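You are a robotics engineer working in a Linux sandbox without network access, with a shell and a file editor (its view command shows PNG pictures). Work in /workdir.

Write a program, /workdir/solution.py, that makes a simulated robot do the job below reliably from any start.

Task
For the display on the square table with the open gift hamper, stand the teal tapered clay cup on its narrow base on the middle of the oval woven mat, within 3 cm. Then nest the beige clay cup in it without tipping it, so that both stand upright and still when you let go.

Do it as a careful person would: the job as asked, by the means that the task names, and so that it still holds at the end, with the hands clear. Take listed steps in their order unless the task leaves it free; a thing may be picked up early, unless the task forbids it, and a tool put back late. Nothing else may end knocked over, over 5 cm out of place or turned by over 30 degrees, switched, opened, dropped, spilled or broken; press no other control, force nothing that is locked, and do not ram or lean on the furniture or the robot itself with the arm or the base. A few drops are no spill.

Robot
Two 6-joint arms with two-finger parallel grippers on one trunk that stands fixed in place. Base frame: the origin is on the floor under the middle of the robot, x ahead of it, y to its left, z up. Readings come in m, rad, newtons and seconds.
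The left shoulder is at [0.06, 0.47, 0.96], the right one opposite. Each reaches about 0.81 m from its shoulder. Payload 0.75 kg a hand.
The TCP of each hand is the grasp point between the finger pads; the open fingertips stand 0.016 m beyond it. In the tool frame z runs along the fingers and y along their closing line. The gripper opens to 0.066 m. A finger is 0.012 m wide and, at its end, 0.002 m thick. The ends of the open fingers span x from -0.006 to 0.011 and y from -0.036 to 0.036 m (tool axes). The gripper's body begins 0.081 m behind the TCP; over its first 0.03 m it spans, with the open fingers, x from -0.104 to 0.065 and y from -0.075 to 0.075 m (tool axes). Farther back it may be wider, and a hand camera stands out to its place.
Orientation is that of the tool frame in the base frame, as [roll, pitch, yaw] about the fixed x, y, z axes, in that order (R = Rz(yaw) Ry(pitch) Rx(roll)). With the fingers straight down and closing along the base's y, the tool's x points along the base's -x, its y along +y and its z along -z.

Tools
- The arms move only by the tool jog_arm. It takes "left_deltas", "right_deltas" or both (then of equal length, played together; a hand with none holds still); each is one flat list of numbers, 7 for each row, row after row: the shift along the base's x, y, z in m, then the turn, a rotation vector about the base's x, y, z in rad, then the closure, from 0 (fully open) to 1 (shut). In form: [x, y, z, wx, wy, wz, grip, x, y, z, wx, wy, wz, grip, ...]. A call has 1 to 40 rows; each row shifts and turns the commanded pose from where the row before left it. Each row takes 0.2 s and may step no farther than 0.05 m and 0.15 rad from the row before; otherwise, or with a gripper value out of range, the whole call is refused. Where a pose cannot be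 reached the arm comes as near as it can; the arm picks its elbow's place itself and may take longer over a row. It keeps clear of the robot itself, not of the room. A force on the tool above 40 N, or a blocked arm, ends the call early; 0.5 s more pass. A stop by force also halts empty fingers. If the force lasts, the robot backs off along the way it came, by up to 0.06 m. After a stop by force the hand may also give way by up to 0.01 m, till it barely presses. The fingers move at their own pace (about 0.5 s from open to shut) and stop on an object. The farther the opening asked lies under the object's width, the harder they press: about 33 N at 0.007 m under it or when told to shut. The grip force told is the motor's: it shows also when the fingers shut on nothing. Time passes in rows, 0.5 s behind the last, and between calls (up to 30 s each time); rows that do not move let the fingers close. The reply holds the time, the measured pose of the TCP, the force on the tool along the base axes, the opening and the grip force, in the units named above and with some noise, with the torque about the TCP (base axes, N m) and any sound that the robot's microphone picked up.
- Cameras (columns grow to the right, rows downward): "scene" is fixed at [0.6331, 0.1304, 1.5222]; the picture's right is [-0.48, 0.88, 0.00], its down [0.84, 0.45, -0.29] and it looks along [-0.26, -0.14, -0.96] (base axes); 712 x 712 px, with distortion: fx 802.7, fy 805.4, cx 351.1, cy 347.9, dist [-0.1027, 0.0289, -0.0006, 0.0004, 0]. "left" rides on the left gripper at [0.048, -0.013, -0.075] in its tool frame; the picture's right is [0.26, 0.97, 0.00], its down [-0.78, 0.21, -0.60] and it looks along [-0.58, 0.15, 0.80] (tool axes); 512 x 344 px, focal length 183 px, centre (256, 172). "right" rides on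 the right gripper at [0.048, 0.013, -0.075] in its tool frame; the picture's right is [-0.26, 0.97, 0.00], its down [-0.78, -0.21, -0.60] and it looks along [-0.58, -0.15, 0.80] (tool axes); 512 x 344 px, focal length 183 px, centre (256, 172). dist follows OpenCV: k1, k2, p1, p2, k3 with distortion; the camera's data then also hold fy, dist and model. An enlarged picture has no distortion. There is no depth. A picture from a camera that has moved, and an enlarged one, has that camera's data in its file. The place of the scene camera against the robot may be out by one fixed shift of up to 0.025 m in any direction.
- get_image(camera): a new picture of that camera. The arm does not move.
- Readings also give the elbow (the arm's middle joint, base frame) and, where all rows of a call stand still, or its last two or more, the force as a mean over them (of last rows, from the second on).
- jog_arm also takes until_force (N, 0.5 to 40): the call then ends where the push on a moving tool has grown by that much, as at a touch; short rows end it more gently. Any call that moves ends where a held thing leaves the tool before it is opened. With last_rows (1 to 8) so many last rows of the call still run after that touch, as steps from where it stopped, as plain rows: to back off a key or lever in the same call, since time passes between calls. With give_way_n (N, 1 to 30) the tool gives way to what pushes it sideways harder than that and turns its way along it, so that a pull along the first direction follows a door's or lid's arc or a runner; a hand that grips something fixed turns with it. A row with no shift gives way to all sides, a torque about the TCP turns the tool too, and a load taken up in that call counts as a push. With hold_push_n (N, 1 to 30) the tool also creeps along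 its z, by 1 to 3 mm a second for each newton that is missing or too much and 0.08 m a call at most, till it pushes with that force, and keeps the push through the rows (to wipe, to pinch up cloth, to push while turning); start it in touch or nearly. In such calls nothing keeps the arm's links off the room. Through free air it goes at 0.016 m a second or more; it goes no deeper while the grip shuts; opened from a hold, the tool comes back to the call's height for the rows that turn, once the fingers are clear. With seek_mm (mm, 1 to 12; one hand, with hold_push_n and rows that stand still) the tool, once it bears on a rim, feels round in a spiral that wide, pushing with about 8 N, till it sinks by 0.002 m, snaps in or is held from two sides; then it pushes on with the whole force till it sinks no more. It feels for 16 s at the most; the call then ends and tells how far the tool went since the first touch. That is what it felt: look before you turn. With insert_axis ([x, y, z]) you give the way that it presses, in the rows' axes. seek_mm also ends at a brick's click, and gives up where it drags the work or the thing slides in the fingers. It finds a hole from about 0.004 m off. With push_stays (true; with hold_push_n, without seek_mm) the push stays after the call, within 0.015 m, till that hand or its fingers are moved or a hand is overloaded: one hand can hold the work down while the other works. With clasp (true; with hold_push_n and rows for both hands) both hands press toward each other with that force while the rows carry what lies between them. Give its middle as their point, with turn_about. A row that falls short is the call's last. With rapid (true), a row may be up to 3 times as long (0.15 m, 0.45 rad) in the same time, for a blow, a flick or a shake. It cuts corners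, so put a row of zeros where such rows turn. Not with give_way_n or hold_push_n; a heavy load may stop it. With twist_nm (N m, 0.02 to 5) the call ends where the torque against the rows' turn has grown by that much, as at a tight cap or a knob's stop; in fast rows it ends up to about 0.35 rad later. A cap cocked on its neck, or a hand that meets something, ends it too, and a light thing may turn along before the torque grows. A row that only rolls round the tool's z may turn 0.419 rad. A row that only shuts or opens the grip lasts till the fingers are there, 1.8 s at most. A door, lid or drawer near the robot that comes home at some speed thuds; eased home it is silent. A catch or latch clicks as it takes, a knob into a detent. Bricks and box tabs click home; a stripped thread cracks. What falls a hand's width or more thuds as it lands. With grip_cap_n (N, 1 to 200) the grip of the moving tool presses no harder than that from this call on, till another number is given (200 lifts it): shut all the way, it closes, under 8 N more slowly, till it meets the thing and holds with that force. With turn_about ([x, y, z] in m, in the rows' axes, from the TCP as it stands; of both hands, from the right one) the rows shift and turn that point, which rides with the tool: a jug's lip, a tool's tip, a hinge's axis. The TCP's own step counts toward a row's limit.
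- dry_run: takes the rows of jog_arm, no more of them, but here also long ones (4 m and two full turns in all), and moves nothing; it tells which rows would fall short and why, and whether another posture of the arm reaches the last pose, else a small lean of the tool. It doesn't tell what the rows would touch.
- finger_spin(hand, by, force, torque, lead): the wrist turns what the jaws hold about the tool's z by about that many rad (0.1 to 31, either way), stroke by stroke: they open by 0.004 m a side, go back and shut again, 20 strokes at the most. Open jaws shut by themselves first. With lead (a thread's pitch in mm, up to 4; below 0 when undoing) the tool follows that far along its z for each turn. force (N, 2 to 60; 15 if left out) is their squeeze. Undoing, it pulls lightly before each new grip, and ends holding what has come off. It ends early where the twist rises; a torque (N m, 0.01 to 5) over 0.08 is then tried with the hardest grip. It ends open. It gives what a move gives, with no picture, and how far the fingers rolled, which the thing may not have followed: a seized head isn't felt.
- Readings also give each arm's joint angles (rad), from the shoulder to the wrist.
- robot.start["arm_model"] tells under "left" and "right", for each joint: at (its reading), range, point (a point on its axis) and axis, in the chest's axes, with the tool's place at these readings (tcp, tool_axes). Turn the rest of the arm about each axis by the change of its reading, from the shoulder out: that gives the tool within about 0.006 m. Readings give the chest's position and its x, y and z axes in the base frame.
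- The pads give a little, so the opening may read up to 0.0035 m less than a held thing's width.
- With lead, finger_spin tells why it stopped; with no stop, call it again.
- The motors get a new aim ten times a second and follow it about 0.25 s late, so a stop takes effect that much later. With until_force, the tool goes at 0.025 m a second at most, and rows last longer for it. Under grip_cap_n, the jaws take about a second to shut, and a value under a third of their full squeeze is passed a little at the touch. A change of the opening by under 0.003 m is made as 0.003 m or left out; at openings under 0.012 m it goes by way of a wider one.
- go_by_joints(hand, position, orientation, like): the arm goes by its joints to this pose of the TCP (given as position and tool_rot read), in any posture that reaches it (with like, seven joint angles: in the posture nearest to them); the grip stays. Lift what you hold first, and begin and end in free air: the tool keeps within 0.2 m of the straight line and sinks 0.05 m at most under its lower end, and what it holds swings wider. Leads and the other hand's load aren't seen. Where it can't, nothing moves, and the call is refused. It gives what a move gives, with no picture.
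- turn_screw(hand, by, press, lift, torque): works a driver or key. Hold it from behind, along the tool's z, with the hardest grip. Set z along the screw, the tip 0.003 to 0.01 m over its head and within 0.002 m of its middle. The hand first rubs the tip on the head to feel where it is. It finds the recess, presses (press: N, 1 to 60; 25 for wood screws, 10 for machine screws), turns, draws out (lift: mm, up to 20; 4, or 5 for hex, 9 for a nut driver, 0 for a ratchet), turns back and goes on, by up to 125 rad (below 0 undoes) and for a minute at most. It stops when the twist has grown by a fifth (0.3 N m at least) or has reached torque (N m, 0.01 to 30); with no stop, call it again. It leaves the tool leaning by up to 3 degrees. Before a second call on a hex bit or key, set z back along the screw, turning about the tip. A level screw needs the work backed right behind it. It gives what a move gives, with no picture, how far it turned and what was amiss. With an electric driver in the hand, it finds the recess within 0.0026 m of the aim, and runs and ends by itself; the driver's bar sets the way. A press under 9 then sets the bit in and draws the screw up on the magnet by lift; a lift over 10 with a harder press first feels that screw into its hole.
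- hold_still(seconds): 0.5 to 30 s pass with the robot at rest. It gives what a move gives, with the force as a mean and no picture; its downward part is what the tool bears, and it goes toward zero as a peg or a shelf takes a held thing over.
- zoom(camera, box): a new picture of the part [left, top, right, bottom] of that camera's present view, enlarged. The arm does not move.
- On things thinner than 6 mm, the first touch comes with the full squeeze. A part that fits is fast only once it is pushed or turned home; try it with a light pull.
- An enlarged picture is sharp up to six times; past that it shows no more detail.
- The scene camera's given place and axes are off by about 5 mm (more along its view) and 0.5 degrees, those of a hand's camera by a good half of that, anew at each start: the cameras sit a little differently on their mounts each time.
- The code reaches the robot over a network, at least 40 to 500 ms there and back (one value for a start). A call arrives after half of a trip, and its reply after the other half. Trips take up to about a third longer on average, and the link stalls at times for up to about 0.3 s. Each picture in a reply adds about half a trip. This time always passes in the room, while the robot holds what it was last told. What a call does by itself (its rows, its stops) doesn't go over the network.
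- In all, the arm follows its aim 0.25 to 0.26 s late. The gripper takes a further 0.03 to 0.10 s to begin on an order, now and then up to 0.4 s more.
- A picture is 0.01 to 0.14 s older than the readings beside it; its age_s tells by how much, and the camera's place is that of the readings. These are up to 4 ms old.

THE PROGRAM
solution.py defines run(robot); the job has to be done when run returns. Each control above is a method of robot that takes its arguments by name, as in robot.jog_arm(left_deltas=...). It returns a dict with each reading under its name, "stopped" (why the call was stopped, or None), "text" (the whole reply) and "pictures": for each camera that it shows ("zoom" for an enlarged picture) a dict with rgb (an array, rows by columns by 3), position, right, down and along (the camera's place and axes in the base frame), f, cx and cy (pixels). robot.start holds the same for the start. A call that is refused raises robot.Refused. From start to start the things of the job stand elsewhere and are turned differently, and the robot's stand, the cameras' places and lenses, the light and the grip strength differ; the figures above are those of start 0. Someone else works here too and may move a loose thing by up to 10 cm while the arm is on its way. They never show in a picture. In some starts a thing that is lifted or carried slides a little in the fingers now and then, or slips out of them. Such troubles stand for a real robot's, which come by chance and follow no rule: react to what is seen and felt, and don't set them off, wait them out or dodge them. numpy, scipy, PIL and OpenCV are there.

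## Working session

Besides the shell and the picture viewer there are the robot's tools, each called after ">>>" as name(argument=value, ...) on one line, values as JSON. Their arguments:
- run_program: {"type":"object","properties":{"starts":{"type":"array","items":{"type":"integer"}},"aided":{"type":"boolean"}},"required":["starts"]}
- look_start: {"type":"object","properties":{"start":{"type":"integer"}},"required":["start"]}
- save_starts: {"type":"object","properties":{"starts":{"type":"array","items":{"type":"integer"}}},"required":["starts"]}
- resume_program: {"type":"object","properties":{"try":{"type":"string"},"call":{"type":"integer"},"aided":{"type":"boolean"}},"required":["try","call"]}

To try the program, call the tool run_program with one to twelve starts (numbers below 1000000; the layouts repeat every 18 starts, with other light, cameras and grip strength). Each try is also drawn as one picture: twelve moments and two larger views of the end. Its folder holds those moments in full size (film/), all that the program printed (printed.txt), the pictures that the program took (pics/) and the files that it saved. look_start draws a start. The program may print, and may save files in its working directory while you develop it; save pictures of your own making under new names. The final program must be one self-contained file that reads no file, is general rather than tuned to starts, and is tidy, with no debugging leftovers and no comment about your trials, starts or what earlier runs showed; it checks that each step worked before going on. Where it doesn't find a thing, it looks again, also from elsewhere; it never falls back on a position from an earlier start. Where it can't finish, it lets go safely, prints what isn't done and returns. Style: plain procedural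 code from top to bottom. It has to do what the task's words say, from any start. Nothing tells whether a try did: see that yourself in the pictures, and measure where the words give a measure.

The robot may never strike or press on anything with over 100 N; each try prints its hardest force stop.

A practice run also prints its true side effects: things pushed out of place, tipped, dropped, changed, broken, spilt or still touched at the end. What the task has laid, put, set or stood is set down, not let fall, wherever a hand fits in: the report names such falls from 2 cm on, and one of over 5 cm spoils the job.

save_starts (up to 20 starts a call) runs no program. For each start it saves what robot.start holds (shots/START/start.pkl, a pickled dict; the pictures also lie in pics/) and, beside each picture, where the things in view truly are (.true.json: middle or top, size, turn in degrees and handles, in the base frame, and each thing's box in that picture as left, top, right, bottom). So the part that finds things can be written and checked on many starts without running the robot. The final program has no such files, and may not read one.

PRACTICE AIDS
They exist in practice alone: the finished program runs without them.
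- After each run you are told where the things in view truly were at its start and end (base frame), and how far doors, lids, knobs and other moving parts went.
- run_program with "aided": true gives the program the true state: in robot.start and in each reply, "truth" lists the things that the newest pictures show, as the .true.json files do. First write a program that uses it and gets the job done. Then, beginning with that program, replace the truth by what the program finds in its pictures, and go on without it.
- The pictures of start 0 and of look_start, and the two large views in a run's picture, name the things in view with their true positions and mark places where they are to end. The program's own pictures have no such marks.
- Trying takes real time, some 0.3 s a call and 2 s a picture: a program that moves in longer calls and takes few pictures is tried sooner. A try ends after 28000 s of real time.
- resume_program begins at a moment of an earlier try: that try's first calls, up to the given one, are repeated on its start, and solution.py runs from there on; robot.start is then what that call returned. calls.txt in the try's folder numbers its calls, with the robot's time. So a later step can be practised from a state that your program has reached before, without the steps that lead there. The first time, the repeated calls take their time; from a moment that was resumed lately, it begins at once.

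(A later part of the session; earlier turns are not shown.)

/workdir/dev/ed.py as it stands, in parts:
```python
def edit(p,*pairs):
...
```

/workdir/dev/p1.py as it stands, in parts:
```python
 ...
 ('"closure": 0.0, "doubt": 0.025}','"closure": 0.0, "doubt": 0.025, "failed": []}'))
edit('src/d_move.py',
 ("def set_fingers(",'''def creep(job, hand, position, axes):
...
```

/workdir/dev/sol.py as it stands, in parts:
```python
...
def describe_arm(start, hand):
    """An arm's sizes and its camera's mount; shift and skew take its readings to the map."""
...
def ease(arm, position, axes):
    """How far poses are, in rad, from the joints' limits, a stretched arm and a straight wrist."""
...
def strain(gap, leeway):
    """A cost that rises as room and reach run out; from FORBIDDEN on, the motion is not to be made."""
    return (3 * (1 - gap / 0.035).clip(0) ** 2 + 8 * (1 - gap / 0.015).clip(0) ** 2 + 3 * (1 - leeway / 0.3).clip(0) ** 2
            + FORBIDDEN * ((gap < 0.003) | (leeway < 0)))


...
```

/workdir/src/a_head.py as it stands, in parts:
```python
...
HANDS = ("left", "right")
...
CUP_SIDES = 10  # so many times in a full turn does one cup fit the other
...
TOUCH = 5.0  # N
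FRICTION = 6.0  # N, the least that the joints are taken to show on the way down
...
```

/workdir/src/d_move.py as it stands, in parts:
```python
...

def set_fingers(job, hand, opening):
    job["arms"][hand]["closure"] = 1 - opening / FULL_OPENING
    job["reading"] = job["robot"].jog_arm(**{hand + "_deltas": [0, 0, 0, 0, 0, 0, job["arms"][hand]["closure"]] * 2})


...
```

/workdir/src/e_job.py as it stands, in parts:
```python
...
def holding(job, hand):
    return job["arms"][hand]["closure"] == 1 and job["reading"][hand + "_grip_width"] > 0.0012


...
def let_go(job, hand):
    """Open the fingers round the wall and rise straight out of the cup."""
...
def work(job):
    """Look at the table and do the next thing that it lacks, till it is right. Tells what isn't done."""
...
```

```bash
cd /workdir && cat src/e_job.py | head -420
```

```text
# ---------------------------------------------------------------- looking

def snapshot(job, camera):
    return prepare(dict(job["robot"].get_image(camera=camera)["pictures"][camera], camera=camera))


def enlarged(job, view, around):
    """The enlargement round a place of what a camera has just shown."""
    size = np.array(view["free"].shape[::-1])
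    half = min(0.075 * view["f"] / np.linalg.norm(around - view["position"]), size.min() / 2)
    middle = project(view, around).clip(half, size - half)
    box = np.r_[middle - half, middle + half].round().astype(int).tolist()
    picture = job["robot"].zoom(camera=view["camera"], box=box)["pictures"]["zoom"]
    scale = 240 / picture["rgb"].shape[1]
    return prepare({"rgb": cv2.resize(picture["rgb"], None, fx=scale, fy=scale, interpolation=cv2.INTER_AREA),
                    **{key: picture[key] * scale for key in ("f", "cx", "cy")},
                    **{key: view[key] for key in ("position", "right", "down", "along")}})


def place_camera(job, hand, view):
    position, axes = hand_pose(job, hand)
    place, view["right"], view["down"], view["along"] = job["arms"][hand]["mount"] @ axes.T
    view["position"] = position + place


def look(job, hand, turn_doubt, place_doubt=None, hold=None):
    """A picture of a hand's camera. It puts the hand's skew right and, given a doubt, its shift."""
    arm, things = job["arms"][hand], job["things"]
    view = snapshot(job, hand)
    place_camera(job, hand, view)
    hide_fingers(view, *hand_pose(job, hand), job["reading"][hand + "_grip_width"])
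    around = dict(view, free=view["free"].copy())
    if hold:
        hide(around, cup_body(in_room(hold, *hand_pose(job, hand))))
    plain = dict(around, free=around["free"].copy())
    for cup in job["cups"].values():
        hide(plain, cup_body(cup))
    if "mat" in things:
        hide(plain, placed(things["mat"], ring(1, 0, 24) * [*MAT_HALF, 0]))
    lines = straight_lines(plain)
    directions = np.vstack([UP] + [turned(turn * UP).T[:2] for turn in job["turns"].values()])
    turn, support = find_turn_error(lines, directions, max(turn_doubt, 0.02))
    turn *= (support > 30) / (1 + 0.02 / max(support, 30) / turn_doubt ** 2)
    if place_doubt and things:
        doubt = np.array([turn_doubt] * 3 + [place_doubt, place_doubt, 0.0005 if hold else 0.004])
        turn, shift = find_place_error(lines, directions, outlines(around, things, job["cups"]), turn, doubt)
        arm["shift"] = (arm["shift"] + shift).clip([-0.06, -0.06, -0.016], [0.06, 0.06, 0.016])
        arm["doubt"] = TRAVEL_DOUBT
    arm["skew"] = turned(turn) @ arm["skew"]
    place_camera(job, hand, view)
    return view


def standing_height(job, place):
    """The height of the rim of a cup that stands at a place, on the mat or beside it."""
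    on_mat = (np.r_[place[:2] - job["things"]["mat"][:2], 0] @ turned(job["things"]["mat"][2] * UP))[:2]
    return TABLE_TOP + CUP_HEIGHT + MAT_THICK * (np.linalg.norm(on_mat / (np.array(MAT_HALF) + 0.01)) < 1)


def rim_at(view, cup, height):
    """Where a cup's rim would be at another height, to look the same to a camera."""
    return on_plane(view, project(view, cup["rim"]), height)[0]


def find_cup(job, view, colour):
    """The upright cup of a colour, anywhere on the table in a picture."""
    places = table_places(view, TABLE_TOP + CUP_HEIGHT + 0.015, 0.003, job["things"]["hamper"])
    for place, _ in round_places(view, likeness(view, colour), RIM_RADIUS - 0.001, places, 2):
        cup = spot_cup(enlarged(job, view, place), colour, upright(place), "mapping")
        if cup:
            return upright(rim_at(view, cup, standing_height(job, cup["rim"])))
    return None


def add_to_map(job, view):
    """Search a picture for what the map lacks; all things are sought anew in the scene camera's."""
    things, cups = job["things"], job["cups"]
    for name, find in (("hamper", find_hamper), ("mat", find_mat), ("carton", find_carton), ("holder", find_holder)):
        if view["camera"] == "scene" or name not in things:
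            pose = find(view, things.get("hamper"))
            things.update({} if pose is None else {name: pose})
        if name == "hamper" and name in things:
            hide_hamper(view, things[name])
            job["turns"][name] = things[name][2]
    if "hamper" not in things or "mat" not in things:
        return
    if view["camera"] == "scene":
        job["turns"]["room"] = find_room_turn(view, things["mat"])
    if "holder" in things:
        hide(view, placed(things["holder"], ring(HOLDER_RADIUS, 0.015, 24)))
    for colour in {"teal", "beige"} - set(cups):
        cup = find_cup(job, view, colour)
        cups.update({colour: cup} if cup else {})
    if "beige" in cups and job["teal at"] is not None:
        inner = rim_at(view, cups["beige"], job["teal at"][2] + CAUGHT_RISE)
        if level_distance(inner, cups["teal"]["rim"] if "teal" in cups else job["teal at"]) < 0.04:
            cups.update(beige=upright(inner, SEAT_RISE), teal=upright(inner - CAUGHT_RISE * UP))
    if "teal" in cups:
        job["teal at"] = cups["teal"]["rim"]


def unmapped(job):
    return [name for name in THING_COLOURS if name not in job["things"] and name not in job["cups"]]


def survey(job):
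    """Map the table from the scene camera, and from the hands' cameras where that misses something."""
    for hand in HANDS:
        park(job, hand)
    job.update(working=None, cups={})
    job["things"].pop("mat", None)
    add_to_map(job, snapshot(job, "scene"))
    for hand in HANDS:
        for lookout in LOOKOUTS:
            if unmapped(job) and travel(job, hand, *high_pose(job["arms"][hand], *lookout)):
                add_to_map(job, look(job, hand, *job["arms"][hand]["doubt"]))
        park(job, hand)


def side_pose(job, hand, place):
    """The pose near a hand's parking place from which its camera best shows a place from the side, and its cost."""
    arm = job["arms"][hand]
    inward = -np.sign(arm["shoulder"][1]) * np.linspace(0.7, PARK[0], 4)
    turns = np.linspace(-1.8, 1.8, 13)
    stances = lattice(inward, [PARK[1]], [1.06, 1.12], turns, np.linspace(0.4, 1.6, 7), turns)
    positions, axes = pose_of(arm, stances)
    cameras = arm["mount"] @ np.swapaxes(axes, 1, 2)
    sight = place - positions - cameras[:, 0]
    right, down, along = np.einsum("nij,nj->in", cameras[:, 1:], unit(sight))
    sharpness = level_distance(sight, 0) / (sight ** 2).sum(1)
    gap = hand_room(obstacles(job, [place + 1]), arm, positions, axes, FULL_OPENING)
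    cost = (strain(gap - 0.02, ease(arm, positions, axes)) + 20 * (right ** 2 + (down + 0.33) ** 2) + FORBIDDEN * (along < 0.8)
            + 0.2 * (stances[:, 3] ** 2 + stances[:, 5] ** 2) - sharpness + FORBIDDEN * (level_distance(sight, 0) < -sight[:, 2]))
    k = np.argmin(cost)
    return cost[k], hand, positions[k], axes[k]


def measure_nest(job):
    """How far the beige rim stands over the teal one and how the cup leans, by one hand's camera or, in doubt, by both."""
    cup, rises, axes = job["cups"]["beige"], [], []
    for cost, hand, *pose in sorted(side_pose(job, hand, cup["rim"]) for hand in HANDS):
        if cost < FORBIDDEN / 2 and travel(job, hand, *pose):
            view = enlarged(job, look(job, hand, *job["arms"][hand]["doubt"]), cup["rim"] - 0.03 * UP)
            inner = spot_cup(view, "beige", cup, "nested")
            rise = inner and nest_rise(view, inner)
            if rise:
                rises.append(rise)
                axes.append(inner["axis"])
        park(job, hand)
        if rises and abs(np.mean(rises) - CAUGHT_RISE) > 0.0025:
            break
    return (np.mean(rises), unit(np.mean(axes, 0))) if rises else (None, None)


# ---------------------------------------------------------------- handling a cup
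# A hold is a cup in the tool's axes.

def in_hand(cup, position, axes):
    return dict(cup, rim=(cup["rim"] - position) @ axes, axis=cup["axis"] @ axes)


def in_room(hold, position, axes):
    return dict(hold, rim=position + axes @ hold["rim"], axis=axes @ hold["axis"])


def bearing(hold, rim, axes):
    """The pose nearest to some axes at which the held cup is upright with its rim at a place."""
    axes = turned(righting(axes @ hold["axis"])) @ axes
    return rim - axes @ hold["rim"], axes


def holding(job, hand):
    return job["arms"][hand]["closure"] == 1 and job["reading"][hand + "_grip_width"] > 0.0012


def approach(job, colour, *goal):
    """Plan, go over the cup and find out where the hand truly is; then plan again with that."""
    plan = plan_move(job, colour, *goal)
    for _ in range(3):
        if plan is None:
            break
        hand, grip = plan["hand"], plan["grip"]
        position, axes = pinch_on(job["cups"][colour], grip)
        job["arms"][hand]["closure"] = 1 - OPENING / FULL_OPENING
        if not (park(job, HANDS[hand == "left"]) and travel(job, hand, overhead(job["arms"][hand], position, axes), axes)):
            return None
        look(job, hand, *job["arms"][hand]["doubt"])
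        job["working"] = hand
        plan, planned = plan_move(job, colour, *goal), plan
        if plan and plan["hand"] == hand and plan["grip"] == grip:
            return plan
    return plan and planned


def come_down(job, hand, colour, grip):
    """Bring the open fingers down round a cup's wall, in stages. The cup, or None where it isn't or doesn't stay as mapped."""
    cup = mapped = job["cups"][colour]
    for height, leeway in ((HOVER, 0.018), (0.058, 0.009), (0.034, 0.007), (0.005, 0.007)):
        position, axes = pinch_on(cup, grip)
        if not settle(job, hand, position + height * UP, axes, 0.002 + 0.06 * height, 0.012 + 0.2 * height):
            return None
        view = look(job, hand, 0.025, 0.01) if height == HOVER else look(job, hand, 0.012)
        seen = spot_cup(view, colour, cup, "standing" if height > 0.05 else "near")
        if seen is None or level_distance(rim_at(view, seen, cup["rim"][2]), cup["rim"]) > leeway:
            return None
        cup = dict(cup, rim=seen["rim"], axis=seen["axis"] if seen["axis"][2] < np.cos(0.08) else UP)
    lower = (mapped["rim"] - cup["rim"]) * UP
    job["arms"][hand]["shift"] = job["arms"][hand]["shift"] + lower
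    return dict(cup, rim=cup["rim"] + lower)


def pinch_at(job, hand, position, axes):
    """Shut the fingers, at a pose, on the wall that they stand round. False where they hold nothing."""
    if settle(job, hand, position, axes):
        set_fingers(job, hand, 0.0)
    return holding(job, hand)


def check_hold(job, hand, colour, hold, turn_doubt=0.012, place_doubt=None):
    """How the cup now sits in the fingers, or None where it is out of them; and the picture round it."""
    if not holding(job, hand):
        return None, None
    view = look(job, hand, turn_doubt, place_doubt, hold)
    position, axes = hand_pose(job, hand)
    guess, heading = in_room(hold, position, axes), np.arctan2(-axes[0, 1], axes[1, 1])
    cup = spot_cup(view, colour, guess, "held", heading) or spot_cup(view, colour, guess, "slid", heading) or guess
    hide(view, cup_body(cup))
    return in_hand(cup, position, axes), view


def carry(job, hand, colour, hold, way, turns):
    """Take the cup along a way, in stretches that make up for the arm's sag and any slide. The hold, and whether it got there."""
    far = level_distance(way[0], way[-1]) > 0.06
    for first, last in ((0, 1), (1, 5), (5, 9)):
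        poses = [bearing(hold, rim, axes) for rim, axes in zip(way[first:last], turns[first:last])]
        arrived = jog(job, hand, poses, 0.02) and settle(job, hand, *poses[-1], 0.005)
        hold, _ = check_hold(job, hand, colour, hold, 0.025, 0.008 if last == 9 and far else None)
        if hold is None or not arrived:
            return hold, False
    return hold, True


def set_down(job, hand, hold, rim, axes):
    """Lower the held cup over a place of its rim till it bears on something. False where that is well above it."""
    position, axes = bearing(hold, rim, axes)
    friction = FRICTION
    for height in (0.018, 0.009):
        settle(job, hand, position + height * UP, axes, 0.003)
        friction = max(friction, job["reading"][hand + "_contact_force"][2])
    push = min(TOUCH + friction - job["reading"][hand + "_contact_force"][2], 25)
    job["reading"] = job["robot"].jog_arm(**{hand + "_deltas": [0, 0, -0.0012, 0, 0, 0, 1] * 36}, until_force=push)
    return hand_pose(job, hand)[0][2] < position[2] + 0.014


def let_go(job, hand):
    """Open the fingers round the wall and rise straight out of the cup."""
    position, axes = hand_pose(job, hand)
    if job["arms"][hand]["closure"] == 1:
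        set_fingers(job, hand, LOOSE)
    settle(job, hand, position + 0.05 * UP, axes, 0.012, 0.015)
    set_fingers(job, hand, OPENING)


def find_under(job, hand, hold, axes):
    """The hold, and the teal cup as seen past the held one from the nearby places that show most of its rim."""
    teal, arm = job["cups"]["teal"], job["arms"][hand]
    hold, view = check_hold(job, hand, "beige", hold)
    if hold is None:
        return None, None
    here = in_room(hold, *hand_pose(job, hand))["rim"]
    rims = teal["rim"] + lattice(*[np.linspace(-0.05, 0.05, 11)] * 2, [OVER_RIM])
    shown = sample(view["free"], project(view, (teal["rim"] + here - rims)[:, None] + ring(RIM_RADIUS, 0, 36))).mean(1)
    positions, axes = bearing(hold, rims, axes)
    columns, all_axes = obstacles(job, [teal["rim"]]), np.broadcast_to(axes, (len(rims), 3, 3))
    gap = np.minimum(hand_room(columns, arm, positions, all_axes, 0.0), cup_room(columns, rims))
    cost = 0.1 * strain(gap, ease(arm, positions, all_axes)) + 6 * level_distance(rims, teal["rim"]) - 2 * shown.clip(max=0.6)
    for _ in range(2):
        k = np.argmin(cost)
        settle(job, hand, positions[k], axes, 0.005)
        hold, view = check_hold(job, hand, "beige", hold)
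        seen = hold and spot_cup(view, "teal", teal, "under")
        if seen or hold is None:
            break
        cost += level_distance(rims, rims[k]) < 0.025
    return hold, seen


def lower_in(job, hand, hold, teal, axes):
    """Lower the held beige cup into the teal one, whose rim is at a place. The hold, and whether it went in."""
    settle(job, hand, *bearing(hold, teal + TURNING_RISE * UP, axes), 0.003, push=TOUCH + FRICTION)
    hold, _ = check_hold(job, hand, "beige", hold, 0.005)
    if hold is None:
        return None, False
    creep(job, hand, *bearing(hold, teal + ENTRY_RISE * UP, axes))
    if np.linalg.norm(in_room(hold, *hand_pose(job, hand))["rim"] - teal - ENTRY_RISE * UP) > 0.012:
        return hold, False
    jog(job, hand, [bearing(hold, teal + RELEASE_RISE * UP, axes)], 0.003)
    return hold, True


def release(job, hand, teal):
    """Open the fingers a little. The beige cup where it is then seen to be caught high in the teal one, else None."""
    set_fingers(job, hand, LOOSE)
    cup = spot_cup(look(job, hand, 0.005), "beige", upright(teal + CAUGHT_RISE * UP, SEAT_RISE), "released")
    return cup if cup and cup["rim"][2] > teal[2] + CAUGHT_RISE + 0.0015 else None


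def fresh_turn(job, hand, hold, teal, axes, tried):
    """The turn of the held cup about the teal one's axis that is least like those tried and that the hand has room for."""
    arm, turns = job["arms"][hand], np.radians(np.arange(-27, 28, 3))
    all_axes = turned(turns[:, None] * UP) @ axes
    positions = teal + ENTRY_RISE * UP - all_axes @ hold["rim"]
    gap = hand_room(obstacles(job, [teal]), arm, positions, all_axes, LOOSE)
    likeness = np.cos(CUP_SIDES * (turns[:, None] - tried)).max(1)
    return turns[np.argmin(strain(gap, ease(arm, positions, all_axes)) + 4 * likeness + abs(turns - tried[-1]))]


def free_caught(job, hand, cup, hold, height):
    """Take the beige cup again as it was held, ease it up, turn it and let it slide in, till it is seated.

    The open fingers stand round its wall; the teal rim is at the height.
    """
    axes, tried = hand_pose(job, hand)[1], [0.0]
    while cup and len(tried) < 6:
        waist, now = cup["rim"] - CAUGHT_RISE * cup["axis"], hand_pose(job, hand)[1]
        teal, position = np.r_[waist[:2], height], waist - now @ (hold["rim"] - CAUGHT_RISE * hold["axis"])
        creep(job, hand, position, now)
        if not pinch_at(job, hand, position, now):
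            return
        creep(job, hand, *bearing(hold, teal + TURNING_RISE * UP, now))
        tried.append(fresh_turn(job, hand, hold, teal, axes, tried))
        hold, _ = lower_in(job, hand, hold, teal, turned(tried[-1] * UP) @ axes)
        cup = hold and release(job, hand, teal)


def put_back(job, hand, colour, hold, plan):
    """Take a held cup back along its way and stand it where it was."""
    here = in_room(hold, *hand_pose(job, hand))["rim"]
    steps = np.linspace(np.argmin(np.linalg.norm(plan["way"] - here, axis=1)), 0, 9).round().astype(int)
    way = np.vstack([[*here[:2], plan["way"][steps[0], 2]], plan["way"][steps[1:]]])
    hold, _ = carry(job, hand, colour, hold, way, plan["axes"][steps])
    if hold:
        set_down(job, hand, hold, plan["start"], plan["axes"][0])


def fetch(job, colour, plan):
    """Take a cup and carry it along its way. The hold, and whether it got there."""
    hand, mapped = plan["hand"], job["cups"][colour]["rim"]
    cup = come_down(job, hand, colour, plan["grip"])
    if cup is None or not pinch_at(job, hand, *pinch_on(cup, plan["grip"])):
        job["arms"][hand]["failed"].append(pinch(mapped, *plan["grip"])[1])
        job["arms"][hand]["doubt"] = FIRST_DOUBT
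        return None, False
    hold = in_hand(dict(cup, shown=CUP_HEIGHT), *hand_pose(job, hand))
    del job["cups"][colour]
    plan["start"] = cup["rim"]
    plan["way"] += (cup["rim"] - mapped) * (1 - level_distance(plan["way"], mapped)[:, None] / 0.08).clip(0)
    if cup["shown"] < CUP_HEIGHT:
        creep(job, hand, *bearing(hold, cup["rim"] + LIFT * UP, plan["axes"][0]))
    return carry(job, hand, colour, hold, plan["way"], plan["axes"])


# ---------------------------------------------------------------- the job

def stand_cup(job, colour, end):
    """Stand a cup with its rim at a place; failing that, put it back."""
    plan = approach(job, colour, end, LIFT)
    if plan:
        hold, arrived = fetch(job, colour, plan)
        if hold and not (arrived and set_down(job, plan["hand"], hold, end, plan["axes"][-1])):
            put_back(job, plan["hand"], colour, hold, plan)
        let_go(job, plan["hand"])


def nest_cup(job):
    """Nest the beige cup in the teal one; failing that, put it back."""
    plan = approach(job, "beige", job["cups"]["teal"]["rim"] + ENTRY_RISE * UP, OVER_RIM - ENTRY_RISE)
    if plan is None:
        return
    hand, axes = plan["hand"], plan["axes"][-1]
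    hold, arrived = fetch(job, "beige", plan)
    if arrived:
        hold, teal = find_under(job, hand, hold, axes)
        arrived = teal and settle(job, hand, *bearing(hold, teal["rim"] + OVER_RIM * UP, axes), 0.003)
    if arrived:
        hold, arrived = lower_in(job, hand, hold, teal["rim"], axes)
    if arrived:
        free_caught(job, hand, release(job, hand, teal["rim"]), hold, teal["rim"][2])
    elif hold:
        put_back(job, hand, "beige", hold, plan)
    let_go(job, hand)


def reseat_cup(job):
    """Go back to a nested cup that is caught or leans, and let it slide in anew."""
    plan = approach(job, "beige", job["cups"]["beige"]["rim"], LIFT)
    if plan:
        cup = come_down(job, plan["hand"], "beige", plan["grip"])
        if cup:
            hold = in_hand(dict(cup, shown=CUP_HEIGHT), *pinch_on(cup, plan["grip"]))
            free_caught(job, plan["hand"], cup, hold, job["cups"]["teal"]["rim"][2])
        let_go(job, plan["hand"])


def work(job):
    """Look at the table and do the next thing that it lacks, till it is right. Tells what isn't done."""
    lacking, aside, misses, reseats = None, None, 0, 0
    for _ in range(16):
        survey(job)
        if unmapped(job):
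            lacking, misses = "not found: " + ", ".join(unmapped(job)), misses + 1
            if misses > 2:
                break
            continue
        teal, beige = job["cups"]["teal"]["rim"], job["cups"]["beige"]["rim"]
        middle = np.r_[job["things"]["mat"][:2], TABLE_TOP + MAT_THICK + CUP_HEIGHT]
        nested = level_distance(teal, beige) < 0.01
        aside = beige if aside is None else aside
```

```bash
cd /workdir && cat src/e_job.py | tail -n +405; echo ------; cat dev/shim.py; echo -----; cat dev/ed.py; cat dev/t_v.py; ls dev runs
```

```text
def work(job):
    """Look at the table and do the next thing that it lacks, till it is right. Tells what isn't done."""
    lacking, aside, misses, reseats = None, None, 0, 0
    for _ in range(16):
        survey(job)
        if unmapped(job):
            lacking, misses = "not found: " + ", ".join(unmapped(job)), misses + 1
            if misses > 2:
                break
            continue
        teal, beige = job["cups"]["teal"]["rim"], job["cups"]["beige"]["rim"]
        middle = np.r_[job["things"]["mat"][:2], TABLE_TOP + MAT_THICK + CUP_HEIGHT]
        nested = level_distance(teal, beige) < 0.01
        aside = beige if aside is None else aside
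        if level_distance(teal, middle) > (0.026 if nested else 0.014):
            lacking = "the teal cup is not on the middle of the mat"
            if nested or level_distance(beige, middle) < 0.09:
                stand_cup(job, "beige", aside)
            else:
                stand_cup(job, "teal", middle)
        elif not nested:
            lacking = "the beige cup is not nested in the teal one"
            nest_cup(job)
        else:
            rise, axis = measure_nest(job)
            if rise is None:
                return "the cups are nested, but it could not be seen how deep"
            if rise < CAUGHT_RISE and axis[2] > np.cos(np.radians(7)):
                return None
            lacking = "the beige cup is in the teal one, but " + ("leans" if rise < CAUGHT_RISE else "is not fully seated")
            if reseats == 2:
                break
            reseats += 1
            job["cups"]["beige"] = dict(upright(teal + rise * UP, SEAT_RISE), axis=axis)
            reseat_cup(job)
    return lacking


def run(robot):
    job = {"robot": robot, "reading": robot.start, "things": {}, "cups": {}, "turns": {}, "teal at": None,
           "working": None, "arms": {hand: describe_arm(robot.start, hand) for hand in HANDS}}
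    lacking = work(job)
    print("Not done: " + lacking if lacking else "Done: the cups stand nested on the middle of the mat.")
------


# ======== development wrapper
import pickle as _pk, time as _time, traceback as _tb
np.set_printoptions(suppress=True, linewidth=200, precision=4)
_LOG, _TXT, _BRIEF = [], [], []
_ST = {"truth": [], "n": 0, "clock": 0}
def _say(*a): _TXT.append(" ".join(map(str, a)).replace("np.float64", ""))
def _note(s): _BRIEF.append(s); _say("  **", s)
def _cups():
    return [t for t in _ST["truth"] if t["name"] == "clay cup"]
def _rel(c):
    if len(c) != 2: return ""
    t, b = sorted(c, key=lambda t: t["centre"][2])
    return "(%.0f t%d,%d y%d)" % (1000 * (b["centre"][2] - t["centre"][2]), t["tilt"], b["tilt"], (b["yaw"] - t["yaw"] + 18) % 36 - 18)
class _Spy:
    def __init__(self, robot):
        self.r, self.start, self.Refused = robot, robot.start, robot.Refused
        self.last = robot.start
    def __getattr__(self, name):
        def call(**k):
            r = getattr(self.r, name)(**k)
            _ST["n"] += 1
            _LOG.append((_ST["n"], name, k, r))
            if name == "jog_arm":
                for h in HANDS:
                    if h + "_deltas" in k:
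                        rows = np.reshape(k[h + "_deltas"], (-1, 7))
                        want = np.array(self.last[h + "_position"]) + rows[:, :3].sum(0)
                        R = Rotation.from_euler("xyz", self.last[h + "_tool_rot"])
                        for w in rows[:, 3:6]: R = Rotation.from_rotvec(w) * R
                        e = (Rotation.from_euler("xyz", r[h + "_tool_rot"]) * R.inv()).as_rotvec()
                        snd = [l for l in r["text"].split("\n") if "sound" in l or "heard" in l or "thud" in l]
                        _say("#%d %.1fs %s %d rows d=%s -> %s err %s deg %s F %s w %.4f/%.0fN %s" % (_ST["n"], r["clock"], h[0], len(rows), (1000 * rows[:, :3].sum(0)).round(0), r[h + "_position"],
                              (1000 * (r[h + "_position"] - want)).round(0), np.degrees(e).round(0), r[h + "_contact_force"], r[h + "_grip_width"], r[h + "_grasp_force"], r["stopped"] or ""), *snd)
                        if snd or (r["stopped"] and "until_force" not in k): _note("#%d!%s" % (_ST["n"], (str(r["stopped"]) + " ".join(snd))[:50]))
                        _ST["clock"] = r["clock"]
            if "clock" in r and "left_position" in r: self.last = r
            if r.get("truth") is not None and r.get("pictures"):
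                _ST["truth"] = r["truth"]
                _say("#%d %s %s" % (_ST["n"], name, k.get("camera")), *["%s t%s y%.0f" % (t["centre"], t["tilt"], t["yaw"]) for t in _cups()])
            elif r.get("pictures"): _say("#%d %s %s" % (_ST["n"], name, k.get("camera")))
            return r
        return call
_spot = spot_cup
def spot_cup(view, colour, guess, *a, **k):
    c = _spot(view, colour, guess, *a, **k)
    _LOG.append((_ST["n"], "spot", dict(colour=colour, guess=guess, a=a, k=k, free=np.packbits(view["free"] > 0.5), position=view["position"]), c))
    if c is None: (_say if a[0] in ("mapping", "held") else _note)("#%d no-%s-%s" % (_ST["n"], colour, a[0]))
    elif a[0] in ("held", "slid") and abs(c["rim"] - guess["rim"])[2] > 0.006: _note("#%d slide%+.0f" % (_ST["n"], 1000 * (c["rim"] - guess["rim"])[2]))
    if c is None: pass
    else: _say("    spot", colour, a[0], "rim", c["rim"], "moved", (1000 * (c["rim"] - guess["rim"])).round(1), "tilt", np.degrees(-righting(c["axis"]))[:2].round(1),
                "val %.2f seen %.2f sharp %.2f tint %.2f" % (c["value"], c["seen"], c["sharp"], c["tint"]))
    return c
_plan = plan_move
def plan_move(job, colour, *a, **k):
    p = _plan(job, colour, *a, **k)
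    _say("    plan", colour, p and ("cost %.2f" % p["cost"], p["hand"], p["grip"][0], np.degrees(p["grip"][1:]).round(), "turn %.0f" % np.degrees(turn_between(p["axes"][0], p["axes"][-1])[2]), p["way"][[0, 4, -1]].round(3).tolist()))
    if p is None: _note("NOPLAN")
    return p
_come = come_down
def come_down(job, hand, colour, grip):
    c = _come(job, hand, colour, grip); _note("%s:%s%.0f%s" % (colour, hand[0], np.degrees(grip[1]), "" if c else " lost")); return c
_survey = survey
def survey(job, *a, **k):
    o = _survey(job, *a, **k)
    _note("S")
    _say("    survey", {n: v.round(3).tolist() for n, v in job["things"].items()}, {n: c["rim"].round(3).tolist() for n, c in job["cups"].items()}, job["turns"])
    return o
_fte, _fpe, _look = find_turn_error, find_place_error, look
def find_turn_error(*a):
    r = _fte(*a); _ST["note"] = "turn %s (%.0f)" % (np.degrees(r[0]).round(1), r[1]); return r
def find_place_error(*a):
    r = _fpe(*a); _ST["note"] += " joint %s place %s" % (np.degrees(r[0]).round(1), (1000 * r[1]).round()); return r
def look(job, hand, *a, **k):
    v = _look(job, hand, *a, **k); arm = job["arms"][hand]
    _say("    look", _ST["note"], "=> skew", np.degrees(Rotation.from_matrix(arm["skew"]).as_rotvec()).round(1), "shift", (1000 * arm["shift"]).round())
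    _LOG.append((_ST["n"], "look", dict(hand=hand, a=a, k=k), dict(cam={q: v[q] for q in ("position", "right", "down", "along")}, pose=hand_pose(job, hand), width=job["reading"][hand + "_grip_width"], things=dict(job["things"]), cups=dict(job["cups"]), turns=dict(job["turns"]))))
    return v
_set_down, _lower_in, _rise, _enl = set_down, lower_in, nest_rise, enlarged
def set_down(job, hand, hold, rim, axes):
    r = _set_down(job, hand, hold, rim, axes)
    high = 1000 * (in_room(hold, *hand_pose(job, hand))["rim"] - rim)[2]
    job["robot"].get_image(camera=hand)
    _say("    SETDOWN aim", rim, "high %.1f" % high); _note("d%+.0f" % high)
    return r
def lower_in(job, hand, hold, teal, axes):
    r = _lower_in(job, hand, hold, teal, axes)
    high = 1000 * (in_room(r[0] or hold, *hand_pose(job, hand))["rim"] - teal)[2]
    job["robot"].get_image(camera=hand); c = _cups(); _ST["teal"] = teal
    _say("    LOWERED aim", teal, "high %.1f" % high); _note("in%.0f" % high + _rel(c))
    return r
_release = release
def release(job, hand, teal):
    r = _release(job, hand, teal); c = _LOG[-1][3]
    _note("rel%s" % (c and "%.0f/%.0f°" % (1000 * (c["rim"] - teal)[2], np.degrees(np.arccos(c["axis"][2])))) + _rel(_cups()))
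    return r
def nest_rise(view, inner):
    r = _rise(view, inner); c = _cups()
    _LOG.append((_ST["n"], "rise", dict(view={q: view[q] for q in ("rgb", "f", "cx", "cy", "position", "right", "down", "along")}, inner=inner, truth=c), r))
    _note("rise %s/%.1f°" % (r and "%.1f" % (1000 * r), np.degrees(np.arccos(inner["axis"][2]))) + _rel(c))
    return r
_run = run
def run(robot):
    t0 = _time.process_time()
    try: _run(_Spy(robot))
    except Exception: print("CRASH", _tb.format_exc())
    print(" ".join(_BRIEF), "| %.0fs %d calls cpu %.0f" % (_ST["clock"], _ST["n"], _time.process_time() - t0))
    open("log.txt", "w").write("\n".join(_TXT) + "\n")
    _pk.dump([(0, "start", {}, robot.start)] + _LOG, open("log.pkl", "wb"))
-----
def edit(p,*pairs):
    p='/workdir/'+p; s=open(p).read()
    for a,b in pairs:
        if isinstance(a,tuple):
            i=s.index(a[0]); j=s.index(a[1],i) if a[1] else len(s); s=s[:i]+b+s[j:]
        else:
            assert s.count(a)==1,(p,a,s.count(a)); s=s.replace(a,b)
    open(p,'w').write(s)
from ov import *
L=pickle.load(open(f'/workdir/runs/{sys.argv[1]}/log.pkl','rb')); ims=[]
for n,name,k,r in L:
    if name in('get_image','zoom') and str(n) in sys.argv[2:]:
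        im=list(r['pictures'].values())[0]['rgb'][...,::-1]; s=min(500/im.shape[0],700/im.shape[1]); im=cv2.resize(im,None,fx=s,fy=s,interpolation=cv2.INTER_AREA)
        cv2.putText(im,str(n),(2,20),0,.6,(255,255,255)); ims.append(np.pad(im,((0,500-im.shape[0]),(0,0),(0,0))))
cv2.imwrite('/workdir/view/z.png',np.hstack(ims))
dev:
build.sh
common.py
dips.py
ed.py
maps.pkl
mkmaps.py
mont.py
ov.py
p.sh
p1.py
p2.py
p3.py
p4.py
p5.py
shim.py
sol.py
sol_old.py
t_box.py
t_cal.py
t_cal2.py
t_cal3.py
t_cal4.py
t_cyc.py
t_fit.py
t_fit2.py
t_fit3.py
t_ham.py
t_ham2.py
t_harm.py
t_j.py
t_lag.py
t_lag2.py
t_mat.py
t_pl.py
t_pl2.py
t_pl3.py
t_pl4.py
t_plan.py
t_plan2.py
t_plan3.py
t_reg.py
t_replay.py
t_rim.py
t_rise.py
t_rise2.py
t_rise3.py
t_rise4.py
t_scene.py
t_side.py
t_sig.py
t_sig2.py
t_sig3.py
t_sig4.py
t_slack.py
t_turn.py
t_turn2.py
t_v.py
t_vp.py
t_yaw.py
x_nest.py
x_nest2.py
x_nest3.py

runs:
002_start0
005_start0
006_start0
007_start6
008_start6
009_start6
010_start6
011_start1
011_start3
012_start2
012_start4
012_start5
012_start7
013_start10
013_start11
013_start2
013_start7
013_start8
013_start9
014_start12
014_start13
014_start14
014_start15
014_start16
014_start17
014_start2
014_start7
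015_start0
015_start1
015_start13
015_start4
015_start5
015_start6
016_start10
016_start11
016_start17
016_start2
016_start3
016_start7
016_start8
016_start9
017_start18
017_start19
017_start20
017_start21
017_start22
017_start23
017_start24
017_start25
017_start26
017_start27
017_start28
017_start29
```

```bash
cd /workdir && cat > dev/p6.py <<'EOF'
from ed import edit
edit('src/e_job.py',
 ("""    likeness = np.cos(CUP_SIDES * (turns[:, None] - tried)).max(1)
    return turns[np.argmin(strain(gap, ease(arm, positions, all_axes)) + 4 * likeness + abs(turns - tried[-1]))]""",
  """    sameness = np.cos(CUP_SIDES * (turns[:, None] - tried)).max(1)
    return turns[np.argmin(strain(gap, ease(arm, positions, all_axes)) + 4 * sameness + abs(turns - tried[-1]))]"""),
 (("def run(robot):", None), '''def give_up(job):
    """Lower what a hand still holds till it bears on something, and let go."""
    for hand in HANDS:
        if holding(job, hand):
            sink_to_touch(job, hand, 0.006, TOUCH + FRICTION)
            let_go(job, hand)


def run(robot):
    job = {"robot": robot, "reading": robot.start, "things": {}, "cups": {}, "turns": {}, "teal at": None,
           "working": None, "arms": {hand: describe_arm(robot.start, hand) for hand in HANDS}}
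    try:
        lacking = work(job)
    except robot.Refused as refusal:
        lacking = f"the cups are not known to be nested on the mat, as a call was refused: {refusal}"
        give_up(job)
    print("Not done: " + lacking if lacking else "Done: the cups stand nested on the middle of the mat.")
'''),
 ("""    push = min(TOUCH + friction - job["reading"][hand + "_contact_force"][2], 25)
    job["reading"] = job["robot"].jog_arm(**{hand + "_deltas": [0, 0, -0.0012, 0, 0, 0, 1] * 36}, until_force=push)
""", """    sink_to_touch(job, hand, 0.0012, min(TOUCH + friction - job["reading"][hand + "_contact_force"][2], 25))
"""))
edit('src/d_move.py',
 ("def set_fingers(job, hand, opening):", '''def sink_to_touch(job, hand, step, push):
    """Go straight down in steps with shut fingers, till the push on the hand has grown by so much."""
    job["reading"] = job["robot"].jog_arm(**{hand + "_deltas": [0, 0, -step, 0, 0, 0, 1] * 36}, until_force=push)


def set_fingers(job, hand, opening):'''))
EOF
cd dev && python p6.py && cd .. && bash dev/build.sh dev/shim.py && python -c "import solution" && echo ok; grep -l "left the tool\|leaves\|slipped" runs/*/log.txt | head -20
```

```text
ok
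runs/014_start15/log.txt
runs/014_start17/log.txt
runs/017_start22/log.txt
```

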